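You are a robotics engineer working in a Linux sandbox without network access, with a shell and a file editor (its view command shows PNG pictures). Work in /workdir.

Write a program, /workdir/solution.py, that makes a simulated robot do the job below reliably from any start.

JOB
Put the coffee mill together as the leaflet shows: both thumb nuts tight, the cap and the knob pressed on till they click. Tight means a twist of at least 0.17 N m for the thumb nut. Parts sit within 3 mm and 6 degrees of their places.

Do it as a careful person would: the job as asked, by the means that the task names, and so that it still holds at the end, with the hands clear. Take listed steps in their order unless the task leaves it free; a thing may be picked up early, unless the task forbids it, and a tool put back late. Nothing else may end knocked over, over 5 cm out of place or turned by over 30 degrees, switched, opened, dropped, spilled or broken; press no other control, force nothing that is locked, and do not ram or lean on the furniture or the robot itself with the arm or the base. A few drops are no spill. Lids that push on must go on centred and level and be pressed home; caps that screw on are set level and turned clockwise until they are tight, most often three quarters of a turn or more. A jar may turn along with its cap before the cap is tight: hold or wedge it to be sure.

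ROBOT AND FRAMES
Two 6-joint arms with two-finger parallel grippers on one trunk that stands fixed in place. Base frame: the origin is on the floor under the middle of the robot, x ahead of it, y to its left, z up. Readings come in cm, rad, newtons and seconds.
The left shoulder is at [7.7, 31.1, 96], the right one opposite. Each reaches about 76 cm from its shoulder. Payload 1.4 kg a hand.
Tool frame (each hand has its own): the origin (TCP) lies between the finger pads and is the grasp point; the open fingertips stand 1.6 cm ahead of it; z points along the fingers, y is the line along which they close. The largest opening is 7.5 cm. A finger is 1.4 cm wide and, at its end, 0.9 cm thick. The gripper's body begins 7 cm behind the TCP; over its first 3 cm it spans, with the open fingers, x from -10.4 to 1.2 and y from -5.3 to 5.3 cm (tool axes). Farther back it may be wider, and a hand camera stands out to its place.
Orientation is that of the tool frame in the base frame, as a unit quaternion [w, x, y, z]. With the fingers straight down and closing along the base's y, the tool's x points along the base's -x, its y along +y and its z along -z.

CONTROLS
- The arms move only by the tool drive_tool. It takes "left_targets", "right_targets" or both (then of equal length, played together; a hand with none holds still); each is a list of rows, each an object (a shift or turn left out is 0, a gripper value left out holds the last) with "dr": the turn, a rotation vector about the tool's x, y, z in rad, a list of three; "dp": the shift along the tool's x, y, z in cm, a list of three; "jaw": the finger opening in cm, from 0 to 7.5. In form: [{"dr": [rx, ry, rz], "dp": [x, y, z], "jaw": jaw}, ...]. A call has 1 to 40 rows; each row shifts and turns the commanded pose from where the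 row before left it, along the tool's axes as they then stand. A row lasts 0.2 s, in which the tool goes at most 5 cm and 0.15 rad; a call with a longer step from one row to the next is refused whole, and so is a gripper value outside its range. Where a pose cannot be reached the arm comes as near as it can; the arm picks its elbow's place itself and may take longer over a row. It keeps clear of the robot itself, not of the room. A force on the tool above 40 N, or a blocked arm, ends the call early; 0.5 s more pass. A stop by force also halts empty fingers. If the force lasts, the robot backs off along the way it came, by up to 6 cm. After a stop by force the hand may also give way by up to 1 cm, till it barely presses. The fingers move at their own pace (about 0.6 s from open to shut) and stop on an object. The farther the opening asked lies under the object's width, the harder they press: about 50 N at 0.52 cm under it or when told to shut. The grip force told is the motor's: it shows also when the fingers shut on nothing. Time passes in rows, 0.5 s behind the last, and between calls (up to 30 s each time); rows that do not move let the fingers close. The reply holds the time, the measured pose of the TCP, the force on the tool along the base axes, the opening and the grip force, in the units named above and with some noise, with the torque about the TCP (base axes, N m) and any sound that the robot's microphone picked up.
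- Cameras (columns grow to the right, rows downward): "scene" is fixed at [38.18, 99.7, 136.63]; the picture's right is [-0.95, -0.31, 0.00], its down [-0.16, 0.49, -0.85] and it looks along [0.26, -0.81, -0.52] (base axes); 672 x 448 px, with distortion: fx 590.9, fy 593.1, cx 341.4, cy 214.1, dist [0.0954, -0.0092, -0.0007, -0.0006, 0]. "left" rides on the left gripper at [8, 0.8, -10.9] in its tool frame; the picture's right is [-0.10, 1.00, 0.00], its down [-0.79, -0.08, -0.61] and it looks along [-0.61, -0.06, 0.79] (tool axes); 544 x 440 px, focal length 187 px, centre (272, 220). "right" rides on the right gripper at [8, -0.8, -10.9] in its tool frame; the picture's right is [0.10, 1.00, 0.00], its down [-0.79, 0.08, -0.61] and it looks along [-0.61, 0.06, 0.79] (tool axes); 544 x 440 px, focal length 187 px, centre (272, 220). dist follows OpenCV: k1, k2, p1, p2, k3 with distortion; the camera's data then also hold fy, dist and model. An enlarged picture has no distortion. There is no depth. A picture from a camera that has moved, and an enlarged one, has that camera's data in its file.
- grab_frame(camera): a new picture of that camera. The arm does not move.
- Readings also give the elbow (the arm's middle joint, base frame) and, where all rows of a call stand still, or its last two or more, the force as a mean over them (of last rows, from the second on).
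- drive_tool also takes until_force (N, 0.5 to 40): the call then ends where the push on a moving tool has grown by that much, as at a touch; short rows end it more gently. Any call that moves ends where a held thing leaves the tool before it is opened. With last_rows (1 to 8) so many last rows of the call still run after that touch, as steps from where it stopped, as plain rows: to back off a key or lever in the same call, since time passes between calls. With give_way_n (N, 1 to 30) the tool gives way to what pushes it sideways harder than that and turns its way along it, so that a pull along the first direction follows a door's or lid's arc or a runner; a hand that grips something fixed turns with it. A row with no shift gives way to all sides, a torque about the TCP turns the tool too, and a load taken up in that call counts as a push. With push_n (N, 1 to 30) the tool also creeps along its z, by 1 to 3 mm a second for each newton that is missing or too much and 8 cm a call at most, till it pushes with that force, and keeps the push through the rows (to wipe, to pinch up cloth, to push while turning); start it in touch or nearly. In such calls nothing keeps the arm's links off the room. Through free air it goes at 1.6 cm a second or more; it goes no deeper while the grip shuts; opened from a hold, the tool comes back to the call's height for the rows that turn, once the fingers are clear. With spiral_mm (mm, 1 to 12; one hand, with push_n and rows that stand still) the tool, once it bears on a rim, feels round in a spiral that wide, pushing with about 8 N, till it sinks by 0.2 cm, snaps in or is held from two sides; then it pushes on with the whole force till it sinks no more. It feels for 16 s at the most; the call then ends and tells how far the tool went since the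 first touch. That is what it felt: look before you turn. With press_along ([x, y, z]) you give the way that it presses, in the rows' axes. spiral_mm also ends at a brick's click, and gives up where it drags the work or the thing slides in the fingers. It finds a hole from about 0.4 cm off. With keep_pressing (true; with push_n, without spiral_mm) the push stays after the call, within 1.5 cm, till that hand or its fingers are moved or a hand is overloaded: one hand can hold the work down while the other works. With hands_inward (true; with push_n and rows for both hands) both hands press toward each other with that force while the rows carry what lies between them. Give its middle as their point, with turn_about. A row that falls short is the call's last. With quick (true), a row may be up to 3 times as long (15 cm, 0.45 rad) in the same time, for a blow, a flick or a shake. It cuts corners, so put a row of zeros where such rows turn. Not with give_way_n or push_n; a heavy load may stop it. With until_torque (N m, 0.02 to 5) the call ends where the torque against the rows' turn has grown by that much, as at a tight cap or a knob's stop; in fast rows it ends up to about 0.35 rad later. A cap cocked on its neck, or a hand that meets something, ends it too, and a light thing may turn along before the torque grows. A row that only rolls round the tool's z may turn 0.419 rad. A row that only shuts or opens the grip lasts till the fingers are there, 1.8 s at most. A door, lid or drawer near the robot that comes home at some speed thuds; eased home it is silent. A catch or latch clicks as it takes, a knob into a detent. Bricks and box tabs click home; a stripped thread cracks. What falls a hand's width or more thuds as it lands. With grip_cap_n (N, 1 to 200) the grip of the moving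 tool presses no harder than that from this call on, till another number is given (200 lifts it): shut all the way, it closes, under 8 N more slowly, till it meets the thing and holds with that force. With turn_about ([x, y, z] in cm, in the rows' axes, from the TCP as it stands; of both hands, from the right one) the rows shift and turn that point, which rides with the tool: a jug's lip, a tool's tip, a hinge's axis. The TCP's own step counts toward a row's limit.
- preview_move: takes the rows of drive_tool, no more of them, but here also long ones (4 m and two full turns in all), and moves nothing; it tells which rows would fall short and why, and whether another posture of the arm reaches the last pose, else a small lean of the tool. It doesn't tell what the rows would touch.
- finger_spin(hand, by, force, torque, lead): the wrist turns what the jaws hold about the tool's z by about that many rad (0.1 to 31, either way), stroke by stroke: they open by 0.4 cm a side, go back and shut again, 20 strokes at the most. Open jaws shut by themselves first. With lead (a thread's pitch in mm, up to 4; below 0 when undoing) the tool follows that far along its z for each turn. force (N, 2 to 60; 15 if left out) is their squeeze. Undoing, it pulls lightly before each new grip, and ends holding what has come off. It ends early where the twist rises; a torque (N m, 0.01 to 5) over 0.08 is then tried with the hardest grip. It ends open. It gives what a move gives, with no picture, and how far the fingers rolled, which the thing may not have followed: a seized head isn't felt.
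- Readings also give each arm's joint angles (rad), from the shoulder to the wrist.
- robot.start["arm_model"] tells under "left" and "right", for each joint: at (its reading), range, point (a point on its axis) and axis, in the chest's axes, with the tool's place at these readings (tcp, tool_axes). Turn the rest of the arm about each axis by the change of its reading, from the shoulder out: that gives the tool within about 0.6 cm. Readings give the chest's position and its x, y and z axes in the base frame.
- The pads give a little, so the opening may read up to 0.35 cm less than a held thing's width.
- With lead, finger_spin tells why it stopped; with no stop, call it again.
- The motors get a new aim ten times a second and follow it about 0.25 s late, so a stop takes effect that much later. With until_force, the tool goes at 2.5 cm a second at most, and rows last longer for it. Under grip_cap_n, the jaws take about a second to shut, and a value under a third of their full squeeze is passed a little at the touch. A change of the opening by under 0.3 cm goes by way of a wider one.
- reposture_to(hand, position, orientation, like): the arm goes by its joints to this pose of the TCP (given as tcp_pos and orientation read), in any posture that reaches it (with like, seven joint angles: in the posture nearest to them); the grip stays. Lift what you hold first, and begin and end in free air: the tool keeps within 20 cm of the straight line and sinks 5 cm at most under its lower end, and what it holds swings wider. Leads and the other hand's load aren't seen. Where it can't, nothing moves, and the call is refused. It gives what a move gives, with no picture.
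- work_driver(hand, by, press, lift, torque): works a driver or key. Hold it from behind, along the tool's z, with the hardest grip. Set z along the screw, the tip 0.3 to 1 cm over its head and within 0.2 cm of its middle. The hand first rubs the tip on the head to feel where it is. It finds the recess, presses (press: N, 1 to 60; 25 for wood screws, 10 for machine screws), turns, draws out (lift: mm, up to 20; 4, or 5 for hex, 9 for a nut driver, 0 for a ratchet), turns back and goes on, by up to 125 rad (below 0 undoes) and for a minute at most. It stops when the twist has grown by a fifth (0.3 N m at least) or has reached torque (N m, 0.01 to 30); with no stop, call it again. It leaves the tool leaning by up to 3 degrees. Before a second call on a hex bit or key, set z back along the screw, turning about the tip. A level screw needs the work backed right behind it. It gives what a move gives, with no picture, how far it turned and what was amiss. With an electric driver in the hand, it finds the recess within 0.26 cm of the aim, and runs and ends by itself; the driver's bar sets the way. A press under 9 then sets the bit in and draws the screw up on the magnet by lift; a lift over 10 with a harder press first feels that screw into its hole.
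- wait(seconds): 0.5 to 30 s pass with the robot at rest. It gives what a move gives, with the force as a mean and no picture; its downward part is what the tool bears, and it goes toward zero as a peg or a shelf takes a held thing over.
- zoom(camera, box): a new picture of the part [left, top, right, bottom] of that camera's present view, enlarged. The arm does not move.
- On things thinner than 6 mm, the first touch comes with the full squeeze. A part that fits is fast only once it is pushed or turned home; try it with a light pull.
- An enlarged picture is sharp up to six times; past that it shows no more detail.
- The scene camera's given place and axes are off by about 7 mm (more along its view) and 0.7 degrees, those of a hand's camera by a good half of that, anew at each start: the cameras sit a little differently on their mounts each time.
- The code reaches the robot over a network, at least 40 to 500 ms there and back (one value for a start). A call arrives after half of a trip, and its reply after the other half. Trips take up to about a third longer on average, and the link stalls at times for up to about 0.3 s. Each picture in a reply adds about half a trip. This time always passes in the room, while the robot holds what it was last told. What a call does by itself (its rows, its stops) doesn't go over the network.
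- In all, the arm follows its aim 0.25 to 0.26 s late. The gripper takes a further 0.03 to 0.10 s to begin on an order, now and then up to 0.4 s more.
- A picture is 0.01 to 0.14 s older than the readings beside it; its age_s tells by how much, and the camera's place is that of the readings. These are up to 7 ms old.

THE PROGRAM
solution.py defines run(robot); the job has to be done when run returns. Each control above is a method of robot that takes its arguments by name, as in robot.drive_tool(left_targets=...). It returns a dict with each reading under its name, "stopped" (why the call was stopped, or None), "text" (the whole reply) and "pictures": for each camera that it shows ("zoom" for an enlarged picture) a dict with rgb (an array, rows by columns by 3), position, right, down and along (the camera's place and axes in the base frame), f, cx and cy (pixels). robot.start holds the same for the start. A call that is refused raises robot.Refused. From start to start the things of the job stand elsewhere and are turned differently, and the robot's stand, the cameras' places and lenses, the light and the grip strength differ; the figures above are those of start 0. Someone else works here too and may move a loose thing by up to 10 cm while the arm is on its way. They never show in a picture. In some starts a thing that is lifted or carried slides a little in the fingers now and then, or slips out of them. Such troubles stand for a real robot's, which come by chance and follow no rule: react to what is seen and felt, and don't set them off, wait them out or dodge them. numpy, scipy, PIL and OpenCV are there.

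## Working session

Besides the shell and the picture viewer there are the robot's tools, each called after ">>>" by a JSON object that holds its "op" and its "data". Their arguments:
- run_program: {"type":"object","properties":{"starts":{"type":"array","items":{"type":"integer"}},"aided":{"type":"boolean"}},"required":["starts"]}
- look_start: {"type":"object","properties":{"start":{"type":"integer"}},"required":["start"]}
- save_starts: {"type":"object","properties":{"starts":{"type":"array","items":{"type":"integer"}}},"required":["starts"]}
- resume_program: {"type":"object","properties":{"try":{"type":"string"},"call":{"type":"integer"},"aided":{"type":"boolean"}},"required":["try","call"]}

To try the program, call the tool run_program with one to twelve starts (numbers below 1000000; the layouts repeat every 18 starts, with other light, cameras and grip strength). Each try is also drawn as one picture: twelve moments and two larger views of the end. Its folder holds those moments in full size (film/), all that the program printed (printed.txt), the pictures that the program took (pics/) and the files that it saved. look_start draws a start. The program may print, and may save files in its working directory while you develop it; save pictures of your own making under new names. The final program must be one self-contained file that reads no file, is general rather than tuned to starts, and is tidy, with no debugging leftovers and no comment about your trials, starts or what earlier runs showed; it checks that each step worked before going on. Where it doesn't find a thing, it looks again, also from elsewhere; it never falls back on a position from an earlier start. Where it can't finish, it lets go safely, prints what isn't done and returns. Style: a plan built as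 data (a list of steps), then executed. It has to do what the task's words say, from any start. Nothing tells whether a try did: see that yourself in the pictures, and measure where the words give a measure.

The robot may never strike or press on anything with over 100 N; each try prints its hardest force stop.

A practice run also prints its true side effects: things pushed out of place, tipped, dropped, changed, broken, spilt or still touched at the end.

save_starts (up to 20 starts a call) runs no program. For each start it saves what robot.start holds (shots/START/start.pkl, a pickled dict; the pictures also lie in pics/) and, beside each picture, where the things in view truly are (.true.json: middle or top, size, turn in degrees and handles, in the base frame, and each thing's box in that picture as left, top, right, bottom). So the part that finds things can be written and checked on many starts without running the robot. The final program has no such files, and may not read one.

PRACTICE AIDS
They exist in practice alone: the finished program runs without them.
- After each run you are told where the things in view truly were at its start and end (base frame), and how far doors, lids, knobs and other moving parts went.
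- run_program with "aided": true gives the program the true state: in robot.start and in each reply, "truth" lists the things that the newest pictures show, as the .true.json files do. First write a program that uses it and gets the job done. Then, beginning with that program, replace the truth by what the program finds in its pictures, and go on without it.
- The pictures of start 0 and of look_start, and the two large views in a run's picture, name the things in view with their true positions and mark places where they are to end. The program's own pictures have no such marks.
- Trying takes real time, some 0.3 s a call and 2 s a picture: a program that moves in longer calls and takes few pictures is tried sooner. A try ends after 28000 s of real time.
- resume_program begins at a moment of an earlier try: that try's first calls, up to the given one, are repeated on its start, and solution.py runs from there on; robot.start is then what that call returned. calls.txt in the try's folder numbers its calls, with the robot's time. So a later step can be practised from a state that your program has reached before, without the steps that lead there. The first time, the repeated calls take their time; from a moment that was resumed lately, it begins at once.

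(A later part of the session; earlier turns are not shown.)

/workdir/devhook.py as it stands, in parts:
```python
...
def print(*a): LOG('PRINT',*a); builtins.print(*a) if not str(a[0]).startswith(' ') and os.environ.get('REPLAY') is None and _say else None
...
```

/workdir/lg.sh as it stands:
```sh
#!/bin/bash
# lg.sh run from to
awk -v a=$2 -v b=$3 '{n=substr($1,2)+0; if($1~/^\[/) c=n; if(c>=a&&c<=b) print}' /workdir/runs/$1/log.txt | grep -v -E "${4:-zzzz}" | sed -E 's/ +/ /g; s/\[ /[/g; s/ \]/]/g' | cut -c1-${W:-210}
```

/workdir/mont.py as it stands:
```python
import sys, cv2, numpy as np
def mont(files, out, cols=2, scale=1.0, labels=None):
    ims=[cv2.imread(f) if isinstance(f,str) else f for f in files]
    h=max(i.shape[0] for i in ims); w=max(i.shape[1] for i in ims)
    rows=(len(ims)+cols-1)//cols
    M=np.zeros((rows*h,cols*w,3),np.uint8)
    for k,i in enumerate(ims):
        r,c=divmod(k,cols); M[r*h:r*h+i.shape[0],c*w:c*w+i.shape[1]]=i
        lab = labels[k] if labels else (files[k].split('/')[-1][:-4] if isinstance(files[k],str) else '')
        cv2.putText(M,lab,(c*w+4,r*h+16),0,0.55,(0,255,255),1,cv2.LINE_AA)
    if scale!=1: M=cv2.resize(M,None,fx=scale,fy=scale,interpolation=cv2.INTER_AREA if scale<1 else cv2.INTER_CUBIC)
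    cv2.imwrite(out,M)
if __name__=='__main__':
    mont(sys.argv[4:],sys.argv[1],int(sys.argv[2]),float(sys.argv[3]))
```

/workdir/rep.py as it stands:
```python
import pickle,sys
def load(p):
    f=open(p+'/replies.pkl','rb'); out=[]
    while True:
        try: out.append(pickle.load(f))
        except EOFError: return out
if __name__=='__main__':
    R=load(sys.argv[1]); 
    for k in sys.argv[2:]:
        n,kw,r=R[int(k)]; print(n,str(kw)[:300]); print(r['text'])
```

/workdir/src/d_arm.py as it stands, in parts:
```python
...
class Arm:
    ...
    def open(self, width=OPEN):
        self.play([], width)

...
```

```bash
cd /workdir; grep -n "STEP" runs/022_start19/log.txt | cut -c1-80 | tr '\n' ' '; echo; S=$(grep "STEP press_on crank knob" runs/022_start19/log.txt | head -1 | sed -E 's/^\[([0-9]+).*/\1/'); W=230 ./lg.sh 022_start19 $S $((S+52)) "route|learn|play" | head -70
```

```text
61:[35 66s] === STEP fit grounds cup 113:[77 137s] === STEP push_home grounds cup 133:[92 153s] === STEP fit spindle 180:[128 188s] === STEP fit cone burr 251:[184 257s] === STEP fit ring burr 296:[218 296s] === STEP fit coil spring 350:[262 349s] === STEP fit hopper 412:[311 405s] === STEP fit thumb nut 540:[408 503s] === STEP fit thumb nut 586:[444 530s] === STEP tighten thumb nut 700:[527 747s] === STEP fit thumb nut 785:[595 822s] === STEP tighten thumb nut 852:[642 949s] === STEP fit hopper cover 927:[703 1027s] === STEP fit setting ring 992:[754 1093s] === STEP fit crank 1054:[802 1155s] === STEP press_on spindle cap 1116:[847 1220s] === STEP press_on crank knob 1167:[885 1265s] === STEP press_on crank knob 1215:[904 1281s] === STEP press_on crank knob 1247:[916 1292s] === STEP press_on crank knob 1279:[928 1302s] === STEP press_on crank knob 
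[847 1220s] CHECK spindle cap True 0.02 0.77 [0.12 -0.02 19.02 0.99 -0.43 49.68]
[847 1220s] STATE crank knob 847
[847 1220s] === STEP press_on crank knob
[847 1220s] pick crank knob right score 2.42 tilt 50 heads [-0. 32.]
[850 1228s] examine crank knob 0.85 [53.25 -25.05 74.46] 0.0 hue [0.99 -0.16]
[853 1232s] settle True 1 [-0.07 0.02 0.01 0.06 -0.25 0.1]
[856 1234s] inspect 0.8453282196613837 inhand [0.17 0.02 0.05 -2.13 -0.26 0.42]
[863 1247s] inspect 0.8434126607544211 inhand [0.16 0.02 0.05 -1.96 -2.44 0.07]
[866 1247s] sight {'crank knob': [0.85, 0.82, 0.85], 'mill': [0.77], 'crank': [0.72, 0.66, 0.83]} inhand [0.17 0.02 0.04 -0.25 -2.65 -0.97] part [7.38 0.28 22.48 2.45 1.04 117.48] guide [0.09 -0.11 17.75 2.72 0.51 -2.44]
[868 1252s] settle True 2 [-0.08 -0.02 -0.34 0.15 -0.51 -0.01]
[872 1253s] sight {'crank knob': [0.73, 0.82, 0.83], 'mill': [0.79], 'crank': [0.67, 0.67, 0.75]} inhand [0.14 0.01 0.05 -0.67 -2.71 1.43] part [7.49 -0.31 20.37 2.69 0.76 121.1] guide [0.15 -0.09 17.75 2.62 0.52 -2.74]
[875 1256s] settle True 3 [0.04 -0.04 0.14 -0.17 -0.11 -0.39]
[876 1257s] settle False 1 [-0.14 -0.18 -0.51 -0.39 -0.03 -0.4]
[878 1260s] feed 1.11 [1. 0.8 2.9]
[882 1261s] sight {'crank knob': [0.8, 0.82, 0.84], 'mill': [0.8], 'crank': [0.71, 0.65, 0.82]} inhand [0.15 0.02 0.05 -0.67 -2.59 -1.21] part [7.37 -0.28 20.77 2.61 0.58 115.77] guide [0.26 -0.06 17.76 3.45 0.25 -4.6]
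[885 1265s] TEXT ['heard: pop, crash, thud, thud, thud, thud', 'stops so far: 1, the hardest at 40 N', 'stopped in row 1 (right hand): the force on the tool passed its limit at 40 N (the readings are from after the stop); the comm
[885 1265s] PRINT press_on crank knob: the right arm stopped: stopped in row 1 (right hand): the force on the tool passed its limit at 40 N (the readings are from after the stop); the commanded pose is now the measured one
[885 1265s] STATE crank knob 885
[885 1265s] === STEP press_on crank knob
[888 1265s] sight {'crank knob': [0.37, 0.09, 0.3], 'mill': [0.02], 'crank': [0.25, 0.07, 0.21]} inhand [0.19 0.12 0.02 -3.05 0.41 -0.19] part [8.44 0.63 21.53 1.04 -2.89 117.24] guide [0.29 -0.07 17.8 4.41 0.26 -4.53]
[889 1267s] TEXT ['heard: thud, thud, thud, thud', 'stops so far: 1, the hardest at 40 N'] None
[890 1268s] TEXT ['stops so far: 1, the hardest at 40 N'] None
[891 1268s] TEXT ['stops so far: 1, the hardest at 40 N'] None
[892 1269s] TEXT ['stops so far: 1, the hardest at 40 N'] None
[893 1270s] TEXT ['stops so far: 1, the hardest at 40 N'] None
[893 1270s] settle True 5 [-0.06 0.04 -0.03 -0.52 -0.43 -0.44]
[894 1271s] TEXT ['stops so far: 1, the hardest at 40 N'] None
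[894 1271s] settle False 1 [-0.02 0.01 -0.78 -1.16 -1.06 0.26]
[895 1272s] TEXT ['stops so far: 1, the hardest at 40 N'] None
[896 1273s] TEXT ['stops so far: 1, the hardest at 40 N'] None
[896 1273s] feed -2.32 [0.3 -0.8 -0.2]
[897 1274s] TEXT ['stops so far: 1, the hardest at 40 N'] None
[897 1274s] press 6 -6.893703588195463 [-3.37 -2.59 -4.26 -5.43 7.87 -0.45] [-1. -0.1 0.2]
[898 1275s] TEXT ['stops so far: 1, the hardest at 40 N'] None
[898 1275s] press 9 -7.509491352096091 [-4.39 -3.1 -4.57 -6.58 9.42 -0.16] [1.3 -0.7 0.]
[899 1276s] TEXT ['stops so far: 1, the hardest at 40 N'] None
[899 1276s] press 12 -9.332408147078077 [-6.79 -5.08 -5.25 -9.7 13.69 -0.3] [-1.8 -1.5 -0.7]
```

```bash
cd /workdir; S=$(grep "STEP fit hopper" runs/022_start31/log.txt | head -1 | sed -E 's/^\[([0-9]+).*/\1/'); W=200 ./lg.sh 022_start31 $S $((S+32)) "route|learn" | head -50
```

```text
[314 426s] CHECK coil spring True 0.06 0.65 [0.1 0.03 11.9 0.54 -0.83 69.4]
[314 426s] STATE hopper 314
[314 426s] === STEP fit hopper
[314 426s] pick hopper right score 1.81 tilt 60 heads [12.02 14.44]
[315 434s] play right 10 at [55.06 -17.9 82.53] lag [-0.26 0.72 0.07 -0.36 0.39 0.42] sag [0.02 0.01 -0.04 0.05 0.01 0.01] F [0.7 -0.7 0.1] jaw 7.5
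[317 434s] examine hopper 0.75 [60.32 -16.73 74.51] -93.2 hue [0.57 -0.54]
[318 436s] play right 3 at [57.86 -17.37 80.15] lag [0.43 0.51 -0.36 -0.57 0.66 0.51] sag [0.02 0.01 -0.07 0.06 0.01 0.01] F [-2.1 -0.8 1.1] jaw 7.5
[319 438s] play right 4 at [59.21 -17.05 79.12] lag [0.31 0.53 -0.35 -0.25 0.37 0.32] sag [0.03 -0.01 -0.05 0.06 0.03 0.02] F [-1.7 -0.3 1.2] jaw 7.5
[320 438s] play right 1 at [59.05 -16.95 78.99] lag [0.23 0.59 -0.38 0.54 -0.36 0.32] sag [0.03 -0.03 -0.03 0.06 0.03 0.02] F [-1.3 -0.4 0.6] jaw 7.5
[320 438s] settle True 1 [-0.04 -0.06 -0.03 -0.06 -0.13 -0.11]
[321 440s] play right 0 at [59.05 -16.91 78.97] lag [0.24 0.55 -0.34 0.51 -0.19 0.32] sag [0.03 -0.03 -0.03 0.06 0.03 0.02] F [-0.5 -1.2 0.8] jaw 5.87
[322 441s] play right 3 at [59.07 -17.11 81.07] lag [-0.07 -0.54 0.15 0.37 -0.17 0.39] sag [0.03 -0.03 -0.03 0.06 0.03 0.02] F [1.3 0.6 -3.6] jaw 5.87
[323 441s] inspect 0.7639565557793854 inhand [0.15 0.01 0.01 -0.81 0.2 -104.69]
[324 446s] play left 15 at [29.89 42.11 100.25] lag [0.05 -0.23 -0.5 0.39 -0.27 -0.14] sag [-0.12 0.04 -0.32 0.13 -0. 0.01] F [-0.1 -1.4 -1.7] jaw 7.48
[325 449s] TEXT ['stopped in row 8 (right hand): the held thing left the tool; the commanded pose is now the measured one'] stopped in row 8 (right hand): the held thing left the tool; the commanded p
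[325 449s] PRINT fit hopper: the part slipped out of the right hand
[326 450s] STATE hopper 326
[326 450s] === STEP fit hopper
[327 454s] PRINT fit hopper: the part slipped out of the right hand
[328 455s] STATE hopper 328
[328 455s] === STEP fit hopper
[329 456s] PRINT fit hopper: the part slipped out of the right hand
[330 457s] STATE hopper 330
[330 457s] === STEP fit hopper
[331 458s] PRINT fit hopper: the part slipped out of the right hand
[332 459s] STATE hopper 332
[332 459s] === STEP fit hopper
[333 460s] PRINT fit hopper: the part slipped out of the right hand
[336 472s] PRINT Not done: fit hopper, fit thumb nut, tighten thumb nut, fit thumb nut, tighten thumb nut, fit hopper cover, fit setting ring, fit crank, press_on spindle cap, press_on crank knob
[336 472s] cpu 158.822374886
```

```bash
cd /workdir; W=250 ./lg.sh 022_start19 868 885 "route|learn|sight" | head -50; python rep.py runs/022_start19 885 | cut -c1-400 | head -30; python mont.py v/a.png 1 0.75 runs/022_start19/ov/0872_sight.jpg runs/022_start19/ov/0882_sight.jpg
```

```text
[868 1252s] play right 1 at [54.67 5.89 98.85] lag [0.31 -1.38 1.39 -1. -0.49 -0.27] sag [0.11 -0.34 0.24 -0.01 -0.04 0.1] F [2.4 1.5 0.8] jaw 2.64
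[868 1252s] settle True 2 [-0.08 -0.02 -0.34 0.15 -0.51 -0.01]
[869 1253s] play right 3 at [54.68 5.83 97.19] lag [0.38 -1.22 0.93 -0.66 0.47 -0.21] sag [0.11 -0.34 0.24 -0.01 -0.04 0.1] F [2.2 1.8 0.7] jaw 2.64
[873 1254s] play right 1 at [54.69 5.78 97.11] lag [0.55 -0.99 0.47 -0.28 0.38 0.37] sag [0.11 -0.36 0.27 -0.02 -0.03 0.1] F [0.4 -1.1 -0.5] jaw 2.64
[874 1255s] play right 1 at [54.53 6.03 97.14] lag [0.48 -0.98 0.5 -0.25 -0.12 0.37] sag [0.11 -0.36 0.27 -0.02 -0.03 0.1] F [1.7 0.6 0.2] jaw 2.64
[875 1256s] play right 1 at [54.51 5.95 97.05] lag [0.41 -1.01 0.48 0.4 0.26 0.54] sag [0.11 -0.36 0.27 -0.02 -0.03 0.1] F [1.8 1. 0.8] jaw 2.64
[875 1256s] settle True 3 [0.04 -0.04 0.14 -0.17 -0.11 -0.39]
[876 1257s] play right 1 at [54.67 6.13 96.69] lag [0.38 0.97 0.4 0.2 0.32 0.43] sag [0.11 -0.36 0.27 -0.02 -0.03 0.1] F [-1.4 -2.3 1.] jaw 2.64
[876 1257s] settle False 1 [-0.14 -0.18 -0.51 -0.39 -0.03 -0.4]
[877 1258s] play right 4 at [55.06 6.16 96.7] lag [0.44 -0.56 1.98 -0.31 0.41 0.26] sag [0.11 -0.36 0.27 -0.02 -0.03 0.1] F [1.7 0.8 1.2] jaw 2.64
[878 1260s] play right 9 at [54.58 5.92 96.46] lag [0.36 -0.01 1.73 1.58 0.4 0.31] sag [0.11 -0.36 0.27 -0.02 -0.03 0.1] F [1. 0.8 2.9] jaw 2.64
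[878 1260s] feed 1.11 [1. 0.8 2.9]
[879 1261s] play right 2 at [54.66 5.9 97.49] lag [0.33 -0.81 0.24 -0.04 0.35 0.15] sag [0.11 -0.36 0.27 -0.02 -0.03 0.1] F [0. -0.3 -1.1] jaw 2.64
[883 1263s] play right 1 at [54.43 5.83 96.77] lag [-0.17 -1.14 0.69 -0.14 -0.2 -0.28] sag [0.11 -0.36 0.27 -0.02 -0.03 0.1] F [-0.3 0.7 1.1] jaw 2.64
[884 1264s] play right 1 at [54.37 5.8 96.97] lag [-0.19 -1.08 0.6 0.68 -0.26 -0.57] sag [0.11 -0.36 0.27 -0.02 -0.03 0.1] F [1.6 2.8 0.4] jaw 2.64
[885 1265s] TEXT ['heard: pop, crash, thud, thud, thud, thud', 'stops so far: 1, the hardest at 40 N', 'stopped in row 1 (right hand): the force on the tool passed its limit at 40 N (the readings are from after the stop); the commanded pose is now th
[885 1265s] PRINT press_on crank knob: the right arm stopped: stopped in row 1 (right hand): the force on the tool passed its limit at 40 N (the readings are from after the stop); the commanded pose is now the measured one
[885 1265s] STATE crank knob 885
[885 1265s] === STEP press_on crank knob
drive_tool {'right_targets': [{'dp': [0.07976767303973986, -0.028184466785713624, -0.014772775821089823], 'dr': [2.300737612153129e-06, 0.0033241685220384712, -0.006334592755171354]}]}
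clock: 1265.2
left_tcp_pos: [37.65, 28.16, 96.81]
left_orientation: [0.306, 0.303, 0.893, -0.134]
left_wrist_force: [-1.2, 0.4, 0.5]
left_ft_torque: [-0.02, 0.08, 0.0]
left_grip_width: 7.48
left_gripper_force: 0.1
left_joint angles: [-0.119, -0.136, 0.0, 2.072, 0.721, 1.073, -0.648]
left_elbow: [4.29, 29.82, 122.06]
right_tcp_pos: [55.35, 6.87, 100.08]
right_orientation: [0.463, -0.276, 0.833, 0.126]
right_wrist_force: [-0.7, 0.1, 0.2]
right_ft_torque: [-0.02, 0.01, -0.03]
right_grip_width: 2.59
right_gripper_force: 36.1
right_joint angles: [0.66, 0.679, 0.0, 1.126, 0.337, 1.632, -0.016]
right_elbow: [20.68, -18.64, 116.31]
right joints allow a turn about the tool's z of: [2.094, -2.094]
chest position: [-0.03, -0.02, 95.99]
chest axes: [[1.0, 0.0, 0.0], [0.0, 1.0, 0.0], [0.0, 0.0, 1.0]]
heard: pop, crash, thud, thud, thud, thud
stops so far: 1, the hardest at 40 N
stopped in row 1 (right hand): the force on the tool passed its limit at 40 N (the readings are from after the stop); the commanded pose is now the measured one
```

View /workdir/v/a.png

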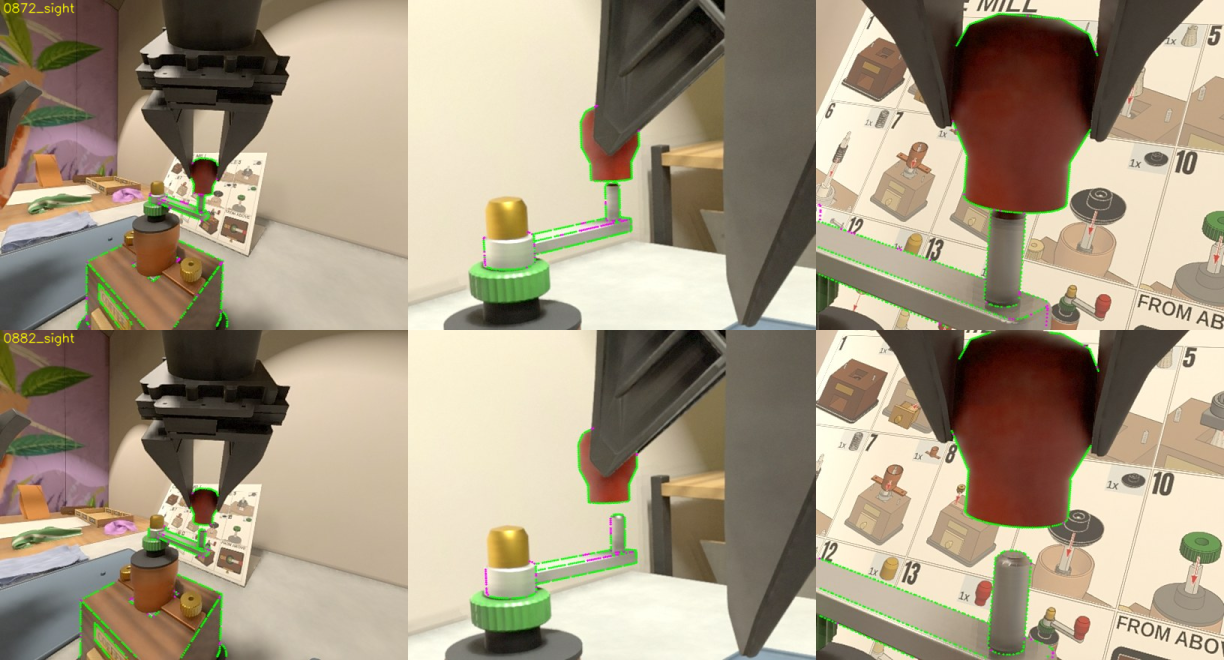

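```bash
cd /workdir; for r in 22 26; do S=$(grep "STEP press_on spindle cap" runs/022_start$r/log.txt | head -1 | sed -E 's/^\[([0-9]+).*/\1/'); W=330 ./lg.sh 022_start$r $S 2000 "route|learn|play|inspect|examine|STATE" | sed -E "s/sight \{.*\} inhand \[[^]]*\]/sight/" | cut -c1-140; done;  W=330 ./lg.sh 022_start19 802 847 "route|learn|play|inspect|examine|STATE" | sed -E "s/sight \{.*\} inhand \[[^]]*\]/sight/" | cut -c1-140
```

```text
[674 1195s] CHECK crank True -0.02 0.68 [0.01 0.11 17.67 2.45 0.28 -0.44]
[674 1195s] === STEP press_on spindle cap
[674 1195s] pick spindle cap right score 1.12 tilt 45 heads [15. 44.88]
[681 1210s] settle True 2 [-0.18 0.06 -0.07 -0.01 0. -0.08]
[694 1226s] sight part [0.4 0.25 21.95 -0.79 1.09 121.46] guide [-0.04 0.09 6.2 0.25 -0.36 3.03]
[696 1232s] settle True 2 [-0.04 0.05 0.04 0.65 -1.09 -0.35]
[700 1234s] sight part [0.15 0.01 20.22 0.12 -0.06 123.71] guide [-0.04 0.03 6.19 0.22 -0.22 2.86]
[702 1238s] settle True 2 [-0.04 -0.01 -0.03 -0.41 -0.24 -0.3]
[703 1238s] settle False 1 [0.01 0.07 -0.64 -0.27 -0.63 0.04]
[705 1242s] feed 0.58 [2.6 1. 3.9]
[709 1243s] sight part [0.27 -0.03 20.18 0.03 -0.01 122.93] guide [-0.08 -0. 6.21 0.69 -0.09 3.22]
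[717 1253s] settle False 8 [0.39 -0.06 0.16 0. -0.9 -0.47]
[718 1254s] settle False 1 [0. -0.11 -0.54 0.1 -0.31 -0.01]
[720 1256s] feed -0.14 [1.4 0.9 4.1]
[721 1257s] press 6 -0.1294948961924706 [-0.03 -0.13 -0.24 -0.4 0.21 -0.02] [-0.3 0.7 5.8]
[722 1258s] press 9 -0.18702418798797735 [-0.02 -0.22 -0.3 -0.47 0.37 -0.06] [1. 1.8 8.5]
[723 1259s] TEXT ['heard: snap'] None
[723 1259s] press 12 -0.45326729235217167 [-0.18 -0.26 -0.56 -0.57 0.7 -0.05] [0.7 0.9 11.2]
[727 1260s] sight part [0.19 -0. 19.03 0.95 -0.02 123.76] guide [-0.01 -0.02 6.2 0.72 -0.12 2.86]
[727 1260s] square 0.0 [0.01 0.15 0.]
[731 1263s] sight part [0.17 0.05 19.04 0.63 0.04 122.73] guide [0.04 -0.04 6.2 0.45 0.1 2.84]
[731 1263s] square 0.0 [-0.01 0.14 0.]
[735 1265s] sight part [0.17 0.04 19.04 0.65 -0.06 122.2] guide [0.05 -0.05 6.21 0.46 0.11 2.92]
[735 1265s] square 0.0 [0. 0.14 0.]
[739 1267s] sight part [0.16 0.04 19.04 0.63 0. 123.16] guide [0.05 -0.07 6.21 0.38 0.18 2.98]
[739 1267s] square 0.0 [0.01 0.13 0.]
[749 1275s] CHECK spindle cap True -0.01 0.7 [0.23 0.07 19.05 0.28 0.32 121.31]
[749 1275s] === STEP press_on crank knob
[749 1275s] pick crank knob right score 2.64 tilt 40 heads [15. 41.68]
[757 1290s] settle True 3 [0.11 0.02 0.07 -0.22 -0.92 -0.36]
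[766 1299s] sight part [7.75 0.18 22.24 2.37 0.95 104.09] guide [0.24 0.07 17.77 3.44 0.52 -0.53]
[767 1302s] settle True 1 [-0.16 -0.03 0.12 0.98 -0.36 0.32]
[771 1304s] sight part [7.81 0.22 20.57 3.1 0.77 106.31] guide [0.26 0.08 17.79 3.41 0.32 -0.55]
[776 1309s] settle True 5 [0.03 -0.03 0. -0.27 -0.5 -0.18]
[777 1310s] settle False 1 [-0.2 -0.14 -0.79 -0.35 -0.14 -0.25]
[779 1314s] feed 1.18 [1.6 -0.1 2.2]
[783 1315s] sight part [7.83 0.08 20.47 3.79 0.87 106.01] guide [0.26 0.05 17.79 3.71 0.43 -0.84]
[791 1323s] settle False 8 [-0.17 0.02 -0.14 0.2 -0.2 -0.17]
[792 1324s] settle False 1 [0.08 -0.11 0.04 0.05 -0.86 -0.7]
[794 1327s] feed -0.35 [0.8 0. 1.5]
[795 1328s] TEXT ['heard: snap'] None
[795 1328s] press 6 -0.4073317027893163 [-0.09 -0.23 -0.32 -0.08 0.64 -0.34] [0.2 1.2 6.1]
[799 1329s] sight part [7.46 -0.15 18.15 4.64 0.94 104.96] guide [0.29 0.09 17.78 4.64 1.05 -2.31]
[799 1329s] square 2.311301740046998 [-0.03 0.16 0.]
[803 1331s] sight part [7.47 0.1 18.21 4.51 0.88 106.87] guide [0.21 0.04 17.8 4.88 1.24 1.31]
[803 1331s] square -1.3114083883903458 [0. 0. 0.]
[812 1338s] CHECK crank knob True 0.0 0.77 [7.49 0.12 18.29 3.71 0.45 107.29]
[814 1349s] PRINT The mill is put together.
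[814 1349s] cpu 287.17551750499996
[730 1186s] CHECK crank True -0.05 0.67 [0.03 0.04 17.65 2.24 0.66 -0.17]
[730 1186s] === STEP press_on spindle cap
[730 1186s] pick spindle cap right score 1.34 tilt 40 heads [15. 36.44]
[736 1204s] settle True 1 [0.02 -0.02 0.04 0.11 0.07 -0.24]
[749 1224s] sight part [-0.09 0.39 22.11 -0.39 0.98 134.73] guide [0.06 -0.1 6.23 -0.04 0.48 0.11]
[751 1229s] settle True 2 [-0.05 -0.15 -0.11 0.13 -0.31 -0.16]
[755 1230s] sight part [0.01 -0.05 20.15 -1.02 0.46 135.09] guide [-0.01 -0.14 6.25 0.02 0.45 0.15]
[758 1234s] settle True 3 [-0.04 -0.05 -0.06 0.6 0.15 0.3]
[759 1235s] settle False 1 [0.05 -0.21 -0.45 0.58 -0.27 -0.01]
[761 1237s] feed -0.25 [1.7 1.8 3.]
[762 1238s] press 6 -0.11328508006631152 [-0.19 0.01 -0.11 -0.17 0.33 0.08] [1.1 1.2 7.8]
[763 1239s] press 9 -0.2721338936769874 [-0.11 -0.1 -0.27 -0.13 0.45 -0.01] [-1.2 -0.3 7.4]
[764 1240s] TEXT ['heard: snap'] None
[764 1240s] press 12 -0.4171167617786208 [-0.4 -0.26 -0.4 -0.82 1.05 -0.05] [0.9 -0.1 6.5]
[768 1241s] sight part [0.18 -0.18 19.06 0.22 -0.49 134.76] guide [0.09 -0.2 6.23 0.16 0.18 -1.14]
[768 1241s] square 0.0 [0.18 0.1 0.]
[772 1244s] sight part [0.15 -0.06 19.04 0.13 -0.37 134.69] guide [0.1 -0.12 6.21 0.02 0.17 -0.86]
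[772 1244s] square 0.0 [0.1 0.09 0.]
[776 1246s] sight part [0.08 -0.06 19.06 -0.39 -0.03 134.44] guide [0.1 -0.1 6.24 -0.19 0.07 -0.8]
[776 1246s] square 0.0 [0.1 0.05 0.]
[785 1252s] CHECK spindle cap True -0.01 0.75 [0.19 -0.07 19.13 0.07 -0.54 134.76]
[785 1252s] === STEP press_on crank knob
[785 1252s] pick crank knob right score 2.69 tilt 35 heads [0. 35.04]
[791 1266s] settle True 1 [0.03 0.17 0.04 -0.23 -0.05 0.27]
[800 1274s] sight part [7.46 0.33 22.42 1.76 -0.16 135.11] guide [0.18 -0.08 17.8 2.83 0.87 -0.7]
[803 1279s] settle True 3 [0.12 -0.09 0.34 0.47 -0.99 0.12]
[807 1280s] sight part [7.36 -0.11 20.75 2.75 1.21 133.92] guide [0.14 -0.11 17.78 2.86 0.94 -0.62]
[808 1282s] settle True 1 [0. -0.04 -0.02 0.28 -0.2 -0.37]
[809 1283s] settle False 1 [-0.07 0.07 -0.46 0.33 -0.65 -0.21]
[811 1286s] feed -0.39 [1.2 1.2 1.9]
[812 1287s] TEXT ['heard: snap'] None
[812 1287s] press 6 -0.3447961092482011 [-0.28 -0.07 -0.2 -0.04 0.67 0.09] [0.5 2.4 4.4]
[816 1288s] sight part [7.46 -0.45 18.25 3.91 0.96 134.85] guide [0.24 0.02 17.79 3.92 2.23 -4.28]
[816 1288s] square 4.277823535569029 [0.1 0.12 0.]
[820 1290s] sight part [7.42 0.12 18.28 3.32 0.96 139.8] guide [0.22 0.03 17.77 3.73 2.55 0.49]
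[820 1290s] square -0.48512254851598646 [0. 0. 0.]
[829 1296s] CHECK crank knob True 0.04 0.82 [7.51 0.07 18.24 4.19 0.23 139.43]
[831 1306s] PRINT The mill is put together.
[831 1306s] cpu 274.785815877
[802 1155s] CHECK crank True 0.03 0.6 [0. 0.09 17.71 2.29 0.53 -2.57]
[802 1155s] === STEP press_on spindle cap
[802 1155s] pick spindle cap left score 0.84 tilt 50 heads [-45. -20.4]
[809 1184s] settle True 1 [-0.09 -0.01 -0.09 0.35 0.15 -0.17]
[821 1200s] sight part [0.18 0.33 21.98 0.39 -0.06 50.65] guide [-0.11 0.08 6.13 0.85 0.24 -7.28]
[821 1200s] settle True 0 [-0.19 0.05 -0.45 0.45 0.32 0.63]
[825 1204s] sight part [0.05 0.34 20.43 0.63 0.37 51.05] guide [-0.12 0.07 6.13 1.01 0.31 -7.38]
[829 1208s] settle True 4 [-0. -0. 0.1 0.31 -0.13 0.07]
[830 1209s] settle False 1 [0.15 0.02 -0.14 -0.18 -1.05 0.47]
[831 1210s] feed -0.15 [0.2 -0.5 3.4]
[832 1211s] press 6 -0.013804356656660967 [-0.19 -0.24 -0.1 0.19 0.23 -0.24] [1.3 0.3 6.5]
[833 1212s] press 9 -0.18117041328779526 [-0.12 -0.09 -0.26 0.18 0.24 -0.07] [-0.4 0.3 9.1]
[834 1213s] TEXT ['heard: snap'] None
[834 1213s] press 12 -0.34995512482532143 [-0.36 0.02 -0.42 0.46 0.92 0.03] [3. -1.9 6.2]
[838 1214s] sight part [-0.02 -0.11 18.99 1.85 1.46 50.88] guide [-0.06 0. 6.15 0.62 -0.41 -7.83]
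[838 1214s] square 0.0 [0.08 0.08 0.]
[847 1220s] CHECK spindle cap True 0.02 0.77 [0.12 -0.02 19.02 0.99 -0.43 49.68]
[847 1220s] === STEP press_on crank knob
[847 1220s] pick crank knob right score 2.42 tilt 50 heads [-0. 32.]
```

```bash
cd /workdir; W=330 ./lg.sh 022_start19 311 645 "route|learn|play|examine|STATE" | sed -E "s/sight \{.*\} inhand/sight/; s/ guide .*//" | grep -v "settle True" | cut -c1-150 | head -130
```

```text
[311 405s] CHECK hopper True 0.07 0.71 [0.04 -0.07 9.52 -0.04 -0.3 0.06]
[311 405s] === STEP fit thumb nut
[311 405s] pick thumb nut left score 1.61 tilt 45 heads [15. -56.68]
[320 419s] inspect 0.7840350589593814 inhand [0.45 0.01 0.15 0.23 -0.07 0.14]
[327 435s] inspect 0.8155528627758205 inhand [0.43 0.01 0.15 0.26 0.18 0.28]
[330 435s] sight [0.58 0.01 0.12 0.14 0.43 -0.14] part [-6.18 0.04 13.13 -0.2 0.4 44.71]
[334 438s] sight [0.45 0.01 0.15 -0.07 0.33 -0.06] part [-6.25 -0.14 11.77 -0.28 0.18 45.14]
[336 441s] settle False 1 [-0.25 0.06 -0.52 0.12 0.44 0.19]
[338 444s] feed 0.67 [1.6 -1.3 1.5]
[342 445s] sight [0.42 0.01 0.16 0.71 0.63 0.03] part [-6.02 -0.36 11.4 0.06 0.95 44.97]
[349 452s] settle False 1 [-0.1 0.12 -0.56 0.03 -0.39 0.12]
[351 455s] feed 0.68 [2. -0.7 2.6]
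[355 456s] sight [0.4 0.01 0.16 0.48 0.5 0.25] part [-5.98 -0.12 11.48 -0.01 0.69 45.2]
[359 460s] settle False 1 [-0.27 0.08 -0.54 0.08 0.01 0.2]
[361 463s] feed 0.66 [1.5 -0.6 1.4]
[365 464s] sight [0.39 0.01 0.17 0.21 0.48 0.39] part [-6. -0.09 11.33 -0.19 0.48 45.16]
[372 471s] settle False 1 [-0.17 0.03 -0.53 -0.21 -0.34 0.54]
[374 474s] feed 0.64 [1.5 -1.3 2.7]
[378 475s] sight [0.4 0.01 0.16 0.38 0.52 0.55] part [-5.91 -0.25 11.45 -0.09 0.63 45.11]
[384 481s] settle False 1 [-0.27 -0.01 -0.59 -0.3 0.15 -0.09]
[386 484s] feed 0.68 [3.1 -0.3 3.2]
[390 485s] sight [0.4 0.01 0.17 0.33 0.36 0.16] part [-5.96 -0.08 11.45 -0.02 0.49 44.59]
[395 490s] settle False 1 [-0.32 -0.04 -0.56 -0.06 -0.13 0.32]
[397 494s] feed 0.67 [2.5 -0.3 2.2]
[401 494s] sight [0.42 0.01 0.16 0.41 0.28 0.28] part [-6.04 -0.2 11.62 0.09 0.49 45.13]
[405 499s] settle False 1 [-0.34 0.13 -0.73 -0.15 0.09 -0.25]
[407 502s] feed 0.85 [2.5 0.4 2.6]
[408 503s] PRINT fit thumb nut: the thumb nut does not go in
[408 503s] === STEP fit thumb nut
[411 505s] inspect 0.8123702699701578 inhand [0.42 0.01 0.16 0.05 0. 0.58]
[414 505s] sight [0.53 0. 0.14 0.04 0.25 0.55] part [-5.81 0.17 13.07 -0.15 0.2 45.37]
[419 510s] sight [0.45 0.01 0.16 0.2 -0.05 0.25] part [-5.93 -0.02 11.77 0.17 0.11 44.69]
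[422 513s] settle False 1 [-0.29 0.01 -0.57 0.07 0.5 -0.07]
[424 516s] feed 0.65 [0.9 -0.2 2.6]
[428 517s] sight [0.43 0.01 0.16 0.41 0.48 0.34] part [-6.08 -0.1 11.59 -0.05 0.63 45.14]
[432 521s] settle False 1 [-0.01 0.01 -0.51 0.02 -0.74 0.25]
[435 525s] feed -0.06 [-1.5 0.8 3.6]
[444 530s] CHECK thumb nut True 0.64 0.65 [-6.05 -0.02 10.49 -0.22 0.26 44.73]
[444 530s] === STEP tighten thumb nut
[444 530s] stroke left 45 9.602183189614761 -84.39781681038524
[451 544s] run 0.05 2.18 [-1.6 0.1 1.1] [-0.11 -0.03 -0.15]
[453 552s] run 0.08 2.17 [-3.1 -1. 0.1] [-0.1 0. -0.12]
[455 560s] run 0.09 2.21 [-3.9 -0.4 1.3] [-0.1 0.05 -0.03]
[457 568s] run 0.07 2.17 [-2.7 -1.4 1.9] [-0.1 0.01 -0.03]
[459 575s] run 0.07 2.17 [-3.4 -1.4 0.9] [-0.1 0.1 -0.06]
[461 582s] run 0.07 2.18 [-0.2 -0.7 -0.3] [-0.12 -0.01 0.02]
[463 590s] run 0.07 2.2 [-2.4 -1.3 0.4] [-0.12 0.02 -0.06]
[465 590s] gauge 0.466291922958078 0.7090101372389473
[467 598s] run 0.07 2.15 [-1.7 -1.3 0.8] [-0.07 0.06 -0.03]
[469 605s] run 0.09 2.18 [-3. -0.9 1.4] [-0.04 -0.02 -0.04]
[471 613s] run 0.07 2.19 [-3.1 -0.5 0.4] [-0.05 -0.01 -0.07]
[473 620s] run 0.04 2.21 [-2.9 -0.5 0.8] [-0.04 -0.13 0.03]
[475 627s] run 0.06 2.19 [-1.4 -1.7 0.3] [-0.07 -0.02 -0.12]
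[477 635s] run 0.03 2.18 [-0.9 -1.2 -0.7] [-0.03 -0.11 -0.07]
[479 642s] run 0.06 2.15 [-1.7 -1. 0.2] [-0.03 -0.01 -0.14]
[481 642s] gauge 0.2658338307984991 0.7125755243847017
[483 650s] run 0.1 2.2 [-2.3 -0.1 1.3] [-0.05 -0.08 -0.08]
[485 657s] run 0.04 2.15 [-2.4 -1.4 0.8] [-0.04 -0.13 -0.12]
[487 664s] run 0.05 2.2 [-2.6 -1.1 0.8] [-0.06 -0.03 -0.19]
[489 672s] run 0.03 2.18 [-1.8 -1.2 0.] [-0.04 -0.14 -0.01]
[491 679s] run 0.06 2.18 [-1. -0.2 0.5] [-0.05 -0.1 -0.16]
[493 686s] run 0.06 2.18 [-1.3 -1.7 0.1] [-0.05 -0.15 -0.07]
[495 694s] run 0.08 2.15 [-1.8 -1.3 -0.3] [-0.04 -0.14 -0.16]
[497 694s] gauge 0.0904831769002925 0.6811224700961119
[499 702s] run 0.07 2.17 [-2.4 -1.7 0.6] [-0.03 -0.11 -0.16]
[501 709s] run 0.03 2.17 [-3.8 -1.5 1.1] [-0.04 -0.06 -0.24]
[503 709s] gauge 0.043077313971878084 0.693837602712839
[505 717s] run 0.1 2.17 [-2.3 -0.3 2.4] [-0.02 -0.12 -0.19]
[507 725s] run 0.25 2.35 [-2. -0.8 1.4] [-0.05 0.45 -0.19]
[518 742s] firm [0.1 0.07 0.04 -0.07 0.26 0.18 0.31 0.33 0.41]
[527 747s] CHECK thumb nut True 0.02 0.61 [-6.05 -0.01 9.87 -0.12 -0.02 1.19]
[527 747s] === STEP fit thumb nut
[527 747s] pick thumb nut left score 0.78 tilt 50 heads [15. 33.32]
[536 763s] inspect 0.794167318690261 inhand [0.21 0.01 -0.02 0.92 -0.38 -0.37]
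[540 778s] inspect 0.7791450580507422 inhand [0.18 0.01 -0.02 -0.61 0.14 -0.13]
[543 778s] sight [0.28 0.01 -0.03 -0.37 0.24 -0.22] part [5.93 0.46 13.19 -0.02 -0.44 120.27]
[551 785s] sight [0.2 0. -0.03 0.26 0.25 -0.15] part [6.12 0.2 11.78 -0.35 0.1 119.89]
[559 792s] settle False 1 [-0.18 0.18 -0.63 0.2 0.59 -0.18]
[561 795s] feed 0.72 [0.6 -0.8 4.4]
[565 796s] sight [0.28 -0. -0.04 0.17 -0.35 0.22] part [5.84 0.17 11.34 0.22 0.33 120.25]
[568 800s] settle False 1 [-0.24 0.2 -0.62 0.03 -0.18 -0.14]
[570 803s] feed 0.73 [1.3 0. 1.8]
[574 804s] sight [0.27 -0.01 -0.04 0.19 -0.55 0.18] part [5.74 0.16 11.67 0.38 0.44 120.02]
[583 812s] settle False 1 [-0.04 0.06 -0.53 0.64 -0.04 -0.91]
[586 817s] feed 0.08 [1.8 -1.7 3.3]
[595 822s] CHECK thumb nut True 0.68 0.52 [6.01 -0.01 10.53 -0.36 0.45 120.98]
[595 822s] === STEP tighten thumb nut
[595 822s] stroke right 55 89.40213231013578 1.4021323101357759
[604 848s] run 0.08 2.19 [1.8 -0.6 -0.7] [-0.25 -0.1 -0.85]
[606 855s] run 0.13 2.17 [-0.7 -2.2 0.1] [-0.35 -0.12 -0.88]
[608 862s] run 0.11 2.19 [-1. -2. -0.6] [-0.34 -0.14 -0.85]
[610 870s] run 0.08 2.18 [-1.7 -1. 0.4] [-0.36 -0.16 -0.83]
[612 877s] run 0.06 2.19 [-1.5 -1.3 -0.7] [-0.34 -0.15 -0.79]
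[614 885s] run 0.07 2.18 [-3.1 -1.9 0.3] [-0.32 -0.12 -0.82]
[616 892s] run 0.03 2.19 [-1.3 -1.6 0.3] [-0.34 -0.17 -0.8]
[618 892s] gauge 0.4748517436296851 0.6674371094953164
[620 900s] run 0.07 2.18 [-2.3 -2.8 1.] [-0.16 -0.08 -0.66]
[622 907s] run 0.12 2.19 [-2.3 -3.3 0.5] [-0.1 -0.07 -0.62]
[624 914s] run 0.07 2.16 [-0.7 -0.8 -0.2] [-0.17 -0.15 -0.63]
[626 922s] run 0.11 2.18 [-3.4 -2.9 1.3] [-0.1 -0.13 -0.61]
[628 929s] run 0.1 2.18 [0.2 -1.8 0.2] [-0.19 -0.16 -0.62]
[630 937s] run 0.15 2.18 [-2.3 -2.8 1.1] [-0. -0.1 -0.54]
[633 942s] firm [0.64]
[642 949s] CHECK thumb nut True 0.28 0.66 [6.05 0.01 10.13 1.53 0.33 -1.1]
[642 949s] === STEP fit hopper cover
[642 949s] pick hopper cover left score 2.19 tilt 40 heads [-45. -11.36]
```

```bash
cd /workdir; grep -l spiral_mm runs/*/solution.py | head; W=200 ./lg.sh 022_start19 595 606 "route" ; W=200 ./lg.sh 022_start19 628 642 "route|learn"; for r in 22 26; do grep -E "stroke|gauge|firm|slipped|CHECK thumb" runs/022_start$r/log.txt | sed -E 's/ +/ /g' | cut -c1-110; grep -E " run " runs/022_start$r/log.txt | sed -E 's/ +/ /g' | awk 'NR%9==1'; done; ls runs/022_start19/ov | grep -E "^0(59|6[0-4])"
```

```text
[595 822s] learn left surprise [0.03 0.06 0.] [-0.14 0.12 -0.09] rest 0.007 {'thumb nut': 0.52, 'mill': 0.54}
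[595 822s] learn right surprise [-0.02 -0.03 -0.03] [0.05 -0.04 0.01] rest 0.002 {'thumb nut': 0.52, 'mill': 0.54}
[595 822s] CHECK thumb nut True 0.68 0.52 [6.01 -0.01 10.53 -0.36 0.45 120.98]
[595 822s] STATE thumb nut 595
[595 822s] === STEP tighten thumb nut
[595 822s] stroke right 55 89.40213231013578 1.4021323101357759
[596 832s] play left 21 at [30.1 41.79 99.9] lag [-0.79 0.24 -0.44 0.67 -0.85 -1.02] sag [-0.01 -0.15 -0.01 -0.03 -0.04 0.01] F [-0.3 -0.1 -1.6] jaw 7.49
[597 838s] play right 23 at [52.44 4.56 90.56] lag [0.2 0.92 -0.83 -0.34 -0.48 -0.24] sag [0.05 -0.12 0.01 -0.05 -0.06 0.04] F [-0.5 0.3 -0.1] jaw 3.16
[598 838s] learn right surprise [0.02 -0.14 0.04] [0.12 0.07 -0.33] rest 0.0 {'mill': 0.75, 'tray': 0.87}
[599 838s] examine thumb nut 0.7 [55.66 7.85 84.55] 45.4 hue [0.34 -0.7]
[600 840s] play right 3 at [54.19 5.97 87.89] lag [0.36 0.97 -0.9 0.03 0.09 0.32] sag [0.04 -0.11 -0.01 -0.04 -0.07 0.04] F [-2.7 -1. 0.4] jaw 3.16
[601 841s] play right 4 at [54.94 6.81 86.52] lag [0.38 0.92 -0.77 0.57 0.01 0.31] sag [0.05 -0.1 -0.02 -0.01 -0.09 0.04] F [-0.7 -2.1 0.1] jaw 3.16
[602 842s] play right 1 at [54.74 7.04 86.42] lag [0.39 0.79 -0.53 0.63 0.6 0.14] sag [0.06 -0.09 -0.03 -0.01 -0.09 0.04] F [0.2 -1.3 0.5] jaw 3.16
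[602 842s] settle True 1 [0.06 -0.06 -0.11 0.13 -0.16 0.21]
[603 844s] play right 6 at [56.65 7.07 87.67] lag [-0.09 2.41 -1.99 3.62 -0.67 -0.46] sag [0.06 -0.09 -0.03 -0.01 -0.09 0.04] F [-1.9 -0.7 0.4] jaw 3.16
[604 848s] play right 11 at [54.33 7.92 85.46] lag [0.46 1.12 -0.92 1.67 1.1 0.11] sag [0.06 -0.09 -0.03 -0.01 -0.09 0.04] F [1.8 -0.6 -0.7] jaw 2.19
[604 848s] run 0.08 2.19 [1.8 -0.6 -0.7] [-0.25 -0.1 -0.85]
[605 851s] play right 11 at [56.66 7.23 87.89] lag [-0.25 2.21 -1.08 3.08 -0.86 -0.16] sag [0.06 -0.09 -0.03 -0.01 -0.09 0.04] F [-3. -0.5 1.5] jaw 3.21
[606 855s] play right 11 at [54.23 7.9 85.41] lag [0.39 1.18 -1.02 1.59 1.21 0.47] sag [0.06 -0.09 -0.03 -0.01 -0.09 0.04] F [-0.7 -2.2 0.1] jaw 2.17
[606 855s] run 0.13 2.17 [-0.7 -2.2 0.1] [-0.35 -0.12 -0.88]
[628 929s] play right 11 at [54.38 7.86 85.37] lag [0.47 1.33 -0.99 1.8 1.1 0.73] sag [0.06 -0.09 -0.03 -0.01 -0.09 0.04] F [0.2 -1.8 0.2] jaw 2.18
[628 929s] run 0.1 2.18 [0.2 -1.8 0.2] [-0.19 -0.16 -0.62]
[629 932s] play right 11 at [56.73 7.09 87.73] lag [-0.05 1.71 0.24 2.1 -0.34 -0.] sag [0.06 -0.09 -0.03 -0.01 -0.09 0.04] F [-2.8 -2.4 2.4] jaw 3.16
[630 937s] play right 11 at [54.56 7.92 85.43] lag [0.48 0.92 -0.09 1.45 0.7 0.34] sag [0.06 -0.09 -0.03 -0.01 -0.09 0.04] F [-2.3 -2.8 1.1] jaw 2.18
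[630 937s] run 0.15 2.18 [-2.3 -2.8 1.1] [-0. -0.1 -0.54]
[631 940s] play right 11 at [56.61 7.05 87.37] lag [-0.05 1.77 -0.63 2.55 -0.27 -0.41] sag [0.06 -0.09 -0.03 -0.01 -0.09 0.04] F [-3.7 -2.5 2.7] jaw 3.15
[632 941s] play right 0 at [56.19 6.55 85.26] lag [0.04 -0.51 0.49 0.52 -0.67 0.11] sag [0.06 -0.09 -0.03 -0.01 -0.09 0.04] F [-3.4 -0.7 -0.1] jaw 2.17
[633 942s] play right 3 at [54.83 6.19 83.67] lag [0.36 -2.91 1.28 -3.47 0.72 2.71] sag [0.06 -0.09 -0.03 -0.01 -0.09 0.04] F [3.2 -0.7 0.2] jaw 2.23
[633 942s] firm [0.64]
[634 943s] play right 1 at [55.8 6.49 85.16] lag [0.26 0.48 1.31 1.15 0.31 0.05] sag [0.06 -0.09 -0.03 -0.01 -0.09 0.04] F [1.9 0.3 1.8] jaw 2.23
[635 946s] play right 5 at [55.05 6.87 85.59] lag [0.56 -1.33 1.34 -1.35 0.54 0.42] sag [0.06 -0.09 -0.03 -0.01 -0.09 0.04] F [1.7 1.1 -0.7] jaw 3.11
[636 947s] play right 3 at [54.41 5.95 86.27] lag [-0. -1.36 1.3 -0.62 0.03 -0.29] sag [0.06 -0.09 -0.03 -0.01 -0.09 0.04] F [1.4 1.9 -1.2] jaw 3.11
[637 948s] play right 2 at [53.2 4.5 88.51] lag [-0.11 -1.34 1.05 0.84 -0.32 -0.41] sag [0.06 -0.09 -0.03 -0.01 -0.09 0.04] F [1.5 1.4 -0.6] jaw 3.11
[638 949s] play right 0 at [53. 4.31 88.25] lag [0.03 -1.31 0.87 0.22 0.18 -0.29] sag [0.07 -0.11 -0. 0.02 -0.09 0.04] F [1.3 1.2 -0.2] jaw 7.47
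[642 949s] CHECK thumb nut True 0.28 0.66 [6.05 0.01 10.13 1.53 0.33 -1.1]
[642 949s] STATE hopper cover 642
[642 949s] === STEP fit hopper cover
[642 949s] pick hopper cover left score 2.19 tilt 40 heads [-45. -11.36]
[330 486s] CHECK thumb nut True 0.63 0.62 [-6.09 0.03 10.48 -1.24 -1.53 13.19]
[330 486s] stroke left 45 10.117277858836907 -83.88272214116309
[351 550s] gauge 0.44013459173741865 0.7007915905333306
[367 604s] gauge 0.25282672406022755 0.666146056908632
[383 660s] gauge 0.08162177546329019 0.7104074637807709
[389 676s] gauge 0.02711337426137561 0.7087726156259666
[403 704s] firm [ 0.16 0.18 0.06 -0. -0.1 0.12 0.2 0.25 0.33 0.19]
[412 710s] CHECK thumb nut True 0.03 0.64 [-6.07 -0. 9.88 -0.32 0.7 1.41]
[450 767s] CHECK thumb nut True 0.59 0.6 [ 5.95 0.12 10.44 1.05 -2.07 104.98]
[450 767s] stroke right 55 95.61601286994957 7.616012869949582
[473 837s] gauge 0.49591061887203125 0.6539930879780929
[489 890s] gauge 0.27740643145718025 0.6597897551727512
[505 944s] gauge 0.10588746297214868 0.6611979738258353
[511 960s] gauge 0.0555707215531811 0.6220943641398596
[531 1003s] firm [ 0.11 0.06 0.02 -0.08 -0. 0.24 0.23 0.28 0.19 0.14 0.11 0.07 -0. -0.08]
[540 1010s] CHECK thumb nut True 0.07 0.61 [ 5.99 0.02 9.92 1.43 -2. -2.26]
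[337 504s] run 0.05 2.29 [-1.3 -1.5 0.5] [-0.07 0.04 -0.09]
[357 574s] run 0.08 2.18 [-2.1 -0.5 0.7] [-0.06 0.12 -0.26]
[377 644s] run 0.09 2.19 [-1.7 -0.3 -0.2] [-0.06 0.27 -0.07]
[465 814s] run 0.03 2.2 [ 1.9 -0.2 -0.6] [ 0.24 -0.07 0. ]
[485 882s] run 0.04 2.21 [-1.7 -1.1 1.4] [ 0.04 -0.09 -0.13]
[507 952s] run 0.03 2.2 [-1.2 0.2 0.9] [ 0.03 -0.15 -0.15]
[358 472s] CHECK thumb nut True 0.6 0.63 [-6.05 0.04 10.45 0.08 -1.96 30.24]
[358 472s] stroke left 55 -0.18111687482659602 -94.1811168748266
[380 535s] gauge 0.4368352352380498 0.6659151692294265
[396 589s] gauge 0.25805853486652097 0.6585201165239633
[412 642s] gauge 0.08036548776244956 0.7274583261794793
[418 658s] gauge 0.037637029052987714 0.6504850128093153
[439 700s] firm [ 0.02 0.01 -0.1 -0.06 0.01 0.17 0.45 0.37 0.13 0.15 0.13 -0.02 -0.12 0.01 0.43]
[448 706s] CHECK thumb nut True 0.09 0.61 [-5.99 -0.04 9.94 -0.41 -2.38 -0.81]
[502 775s] CHECK thumb nut True 0.65 0.62 [ 5.98 0.04 10.5 -0.11 0.06 119.54]
[502 775s] stroke right 45 97.75892058779645 3.758920587796459
[525 847s] gauge 0.4911640706959872 0.7393604827462563
[541 902s] gauge 0.3244493508343709 0.7256154309737703
[557 959s] gauge 0.14641594185306417 0.7361477069384126
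[573 999s] firm [-0.02 -0.01 0.03 0.27 0.33 0.31 0.23 0.17]
[582 1005s] CHECK thumb nut True 0.09 0.6 [ 6.05 -0.02 9.94 -0.45 0.39 0.19]
[366 490s] run 0.11 2.17 [-2.9 0.4 0.9] [-0.13 0.2 -0.21]
[386 559s] run 0.06 2.17 [-2.9 -1.5 -0.2] [-0.1 -0.19 -0.09]
[406 627s] run 0.07 2.17 [-2.4 0.7 1.7] [-0.07 -0.06 0.05]
[515 816s] run 0.05 2.22 [-2. -2.6 2.5] [-0.11 -0.01 -0.07]
[535 886s] run 0.05 2.18 [-0.7 -0.6 0. ] [ 0.16 -0. 0.05]
[555 959s] run 0.03 2.19 [-0.6 -0.6 1.1] [ 0.16 -0.01 -0.03]
0595_check.jpg
0599_examine_thumb_nut.jpg
0642_check.jpg
0646_examine_hopper_cover.jpg
```

```bash
cd /workdir; for c in 602 603 604; do python rep.py runs/022_start19 $c | grep -E "^right_(tcp|joint|wrist|ft|orient)|reach|short|stop|heard|kept|clear" | cut -c1-250; done; python - <<'EOF'
import pickle
s=pickle.load(open('/workdir/shots/0/start.pkl','rb'))
print(s['arm_model']['right']['range'])
EOF
ls runs/022_start19/film; grep -n "" runs/022_start19/calls.txt | sed -n 603,605p | cut -c1-200; python mont.py v/a.png 2 0.8 runs/022_start19/ov/0599_examine_thumb_nut.jpg runs/022_start19/ov/0642_check.jpg
```

```text
right_tcp_pos: [54.39, 9.54, 88.17]
right_orientation: [0.457, -0.38, 0.782, 0.19]
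right_wrist_force: [0.2, -1.3, 0.5]
right_ft_torque: [-0.01, 0.0, -0.01]
right_joint angles: [0.653, 0.808, 0.0, 1.41, -0.103, 1.405, -0.159]
right_tcp_pos: [56.36, 9.64, 88.83]
right_orientation: [-0.384, 0.663, -0.564, -0.309]
right_wrist_force: [-1.9, -0.7, 0.4]
right_ft_torque: [-0.03, 0.02, 0.01]
right_joint angles: [0.511, 1.18, 0.0, 0.607, 0.646, 0.744, -0.897]
right_tcp_pos: [53.77, 10.29, 87.03]
right_orientation: [0.475, -0.051, 0.878, 0.035]
right_wrist_force: [1.8, -0.6, -0.7]
right_ft_torque: [-0.03, 0.01, 0.07]
right_joint angles: [0.817, 0.935, 0.0, 1.159, 0.175, 2.129, 0.436]
[[-2.58309, 3.01942], [-1.53589, 2.05949], [0.0, 0.0], [0.03491, 3.05433], [-1.53589, 1.53589], [0.03491, 3.10669], [-2.05949, 2.05949]]
00_0s.png
01_57s.png
02_98s.png
03_159s.png
04_224s.png
05_312s.png
06_435s.png
07_598s.png
08_778s.png
09_965s.png
10_1129s.png
11_1326s.png
603:603 843.7 s drive_tool
604:604 847.7 s drive_tool
605:605 851.2 s drive_tool
```

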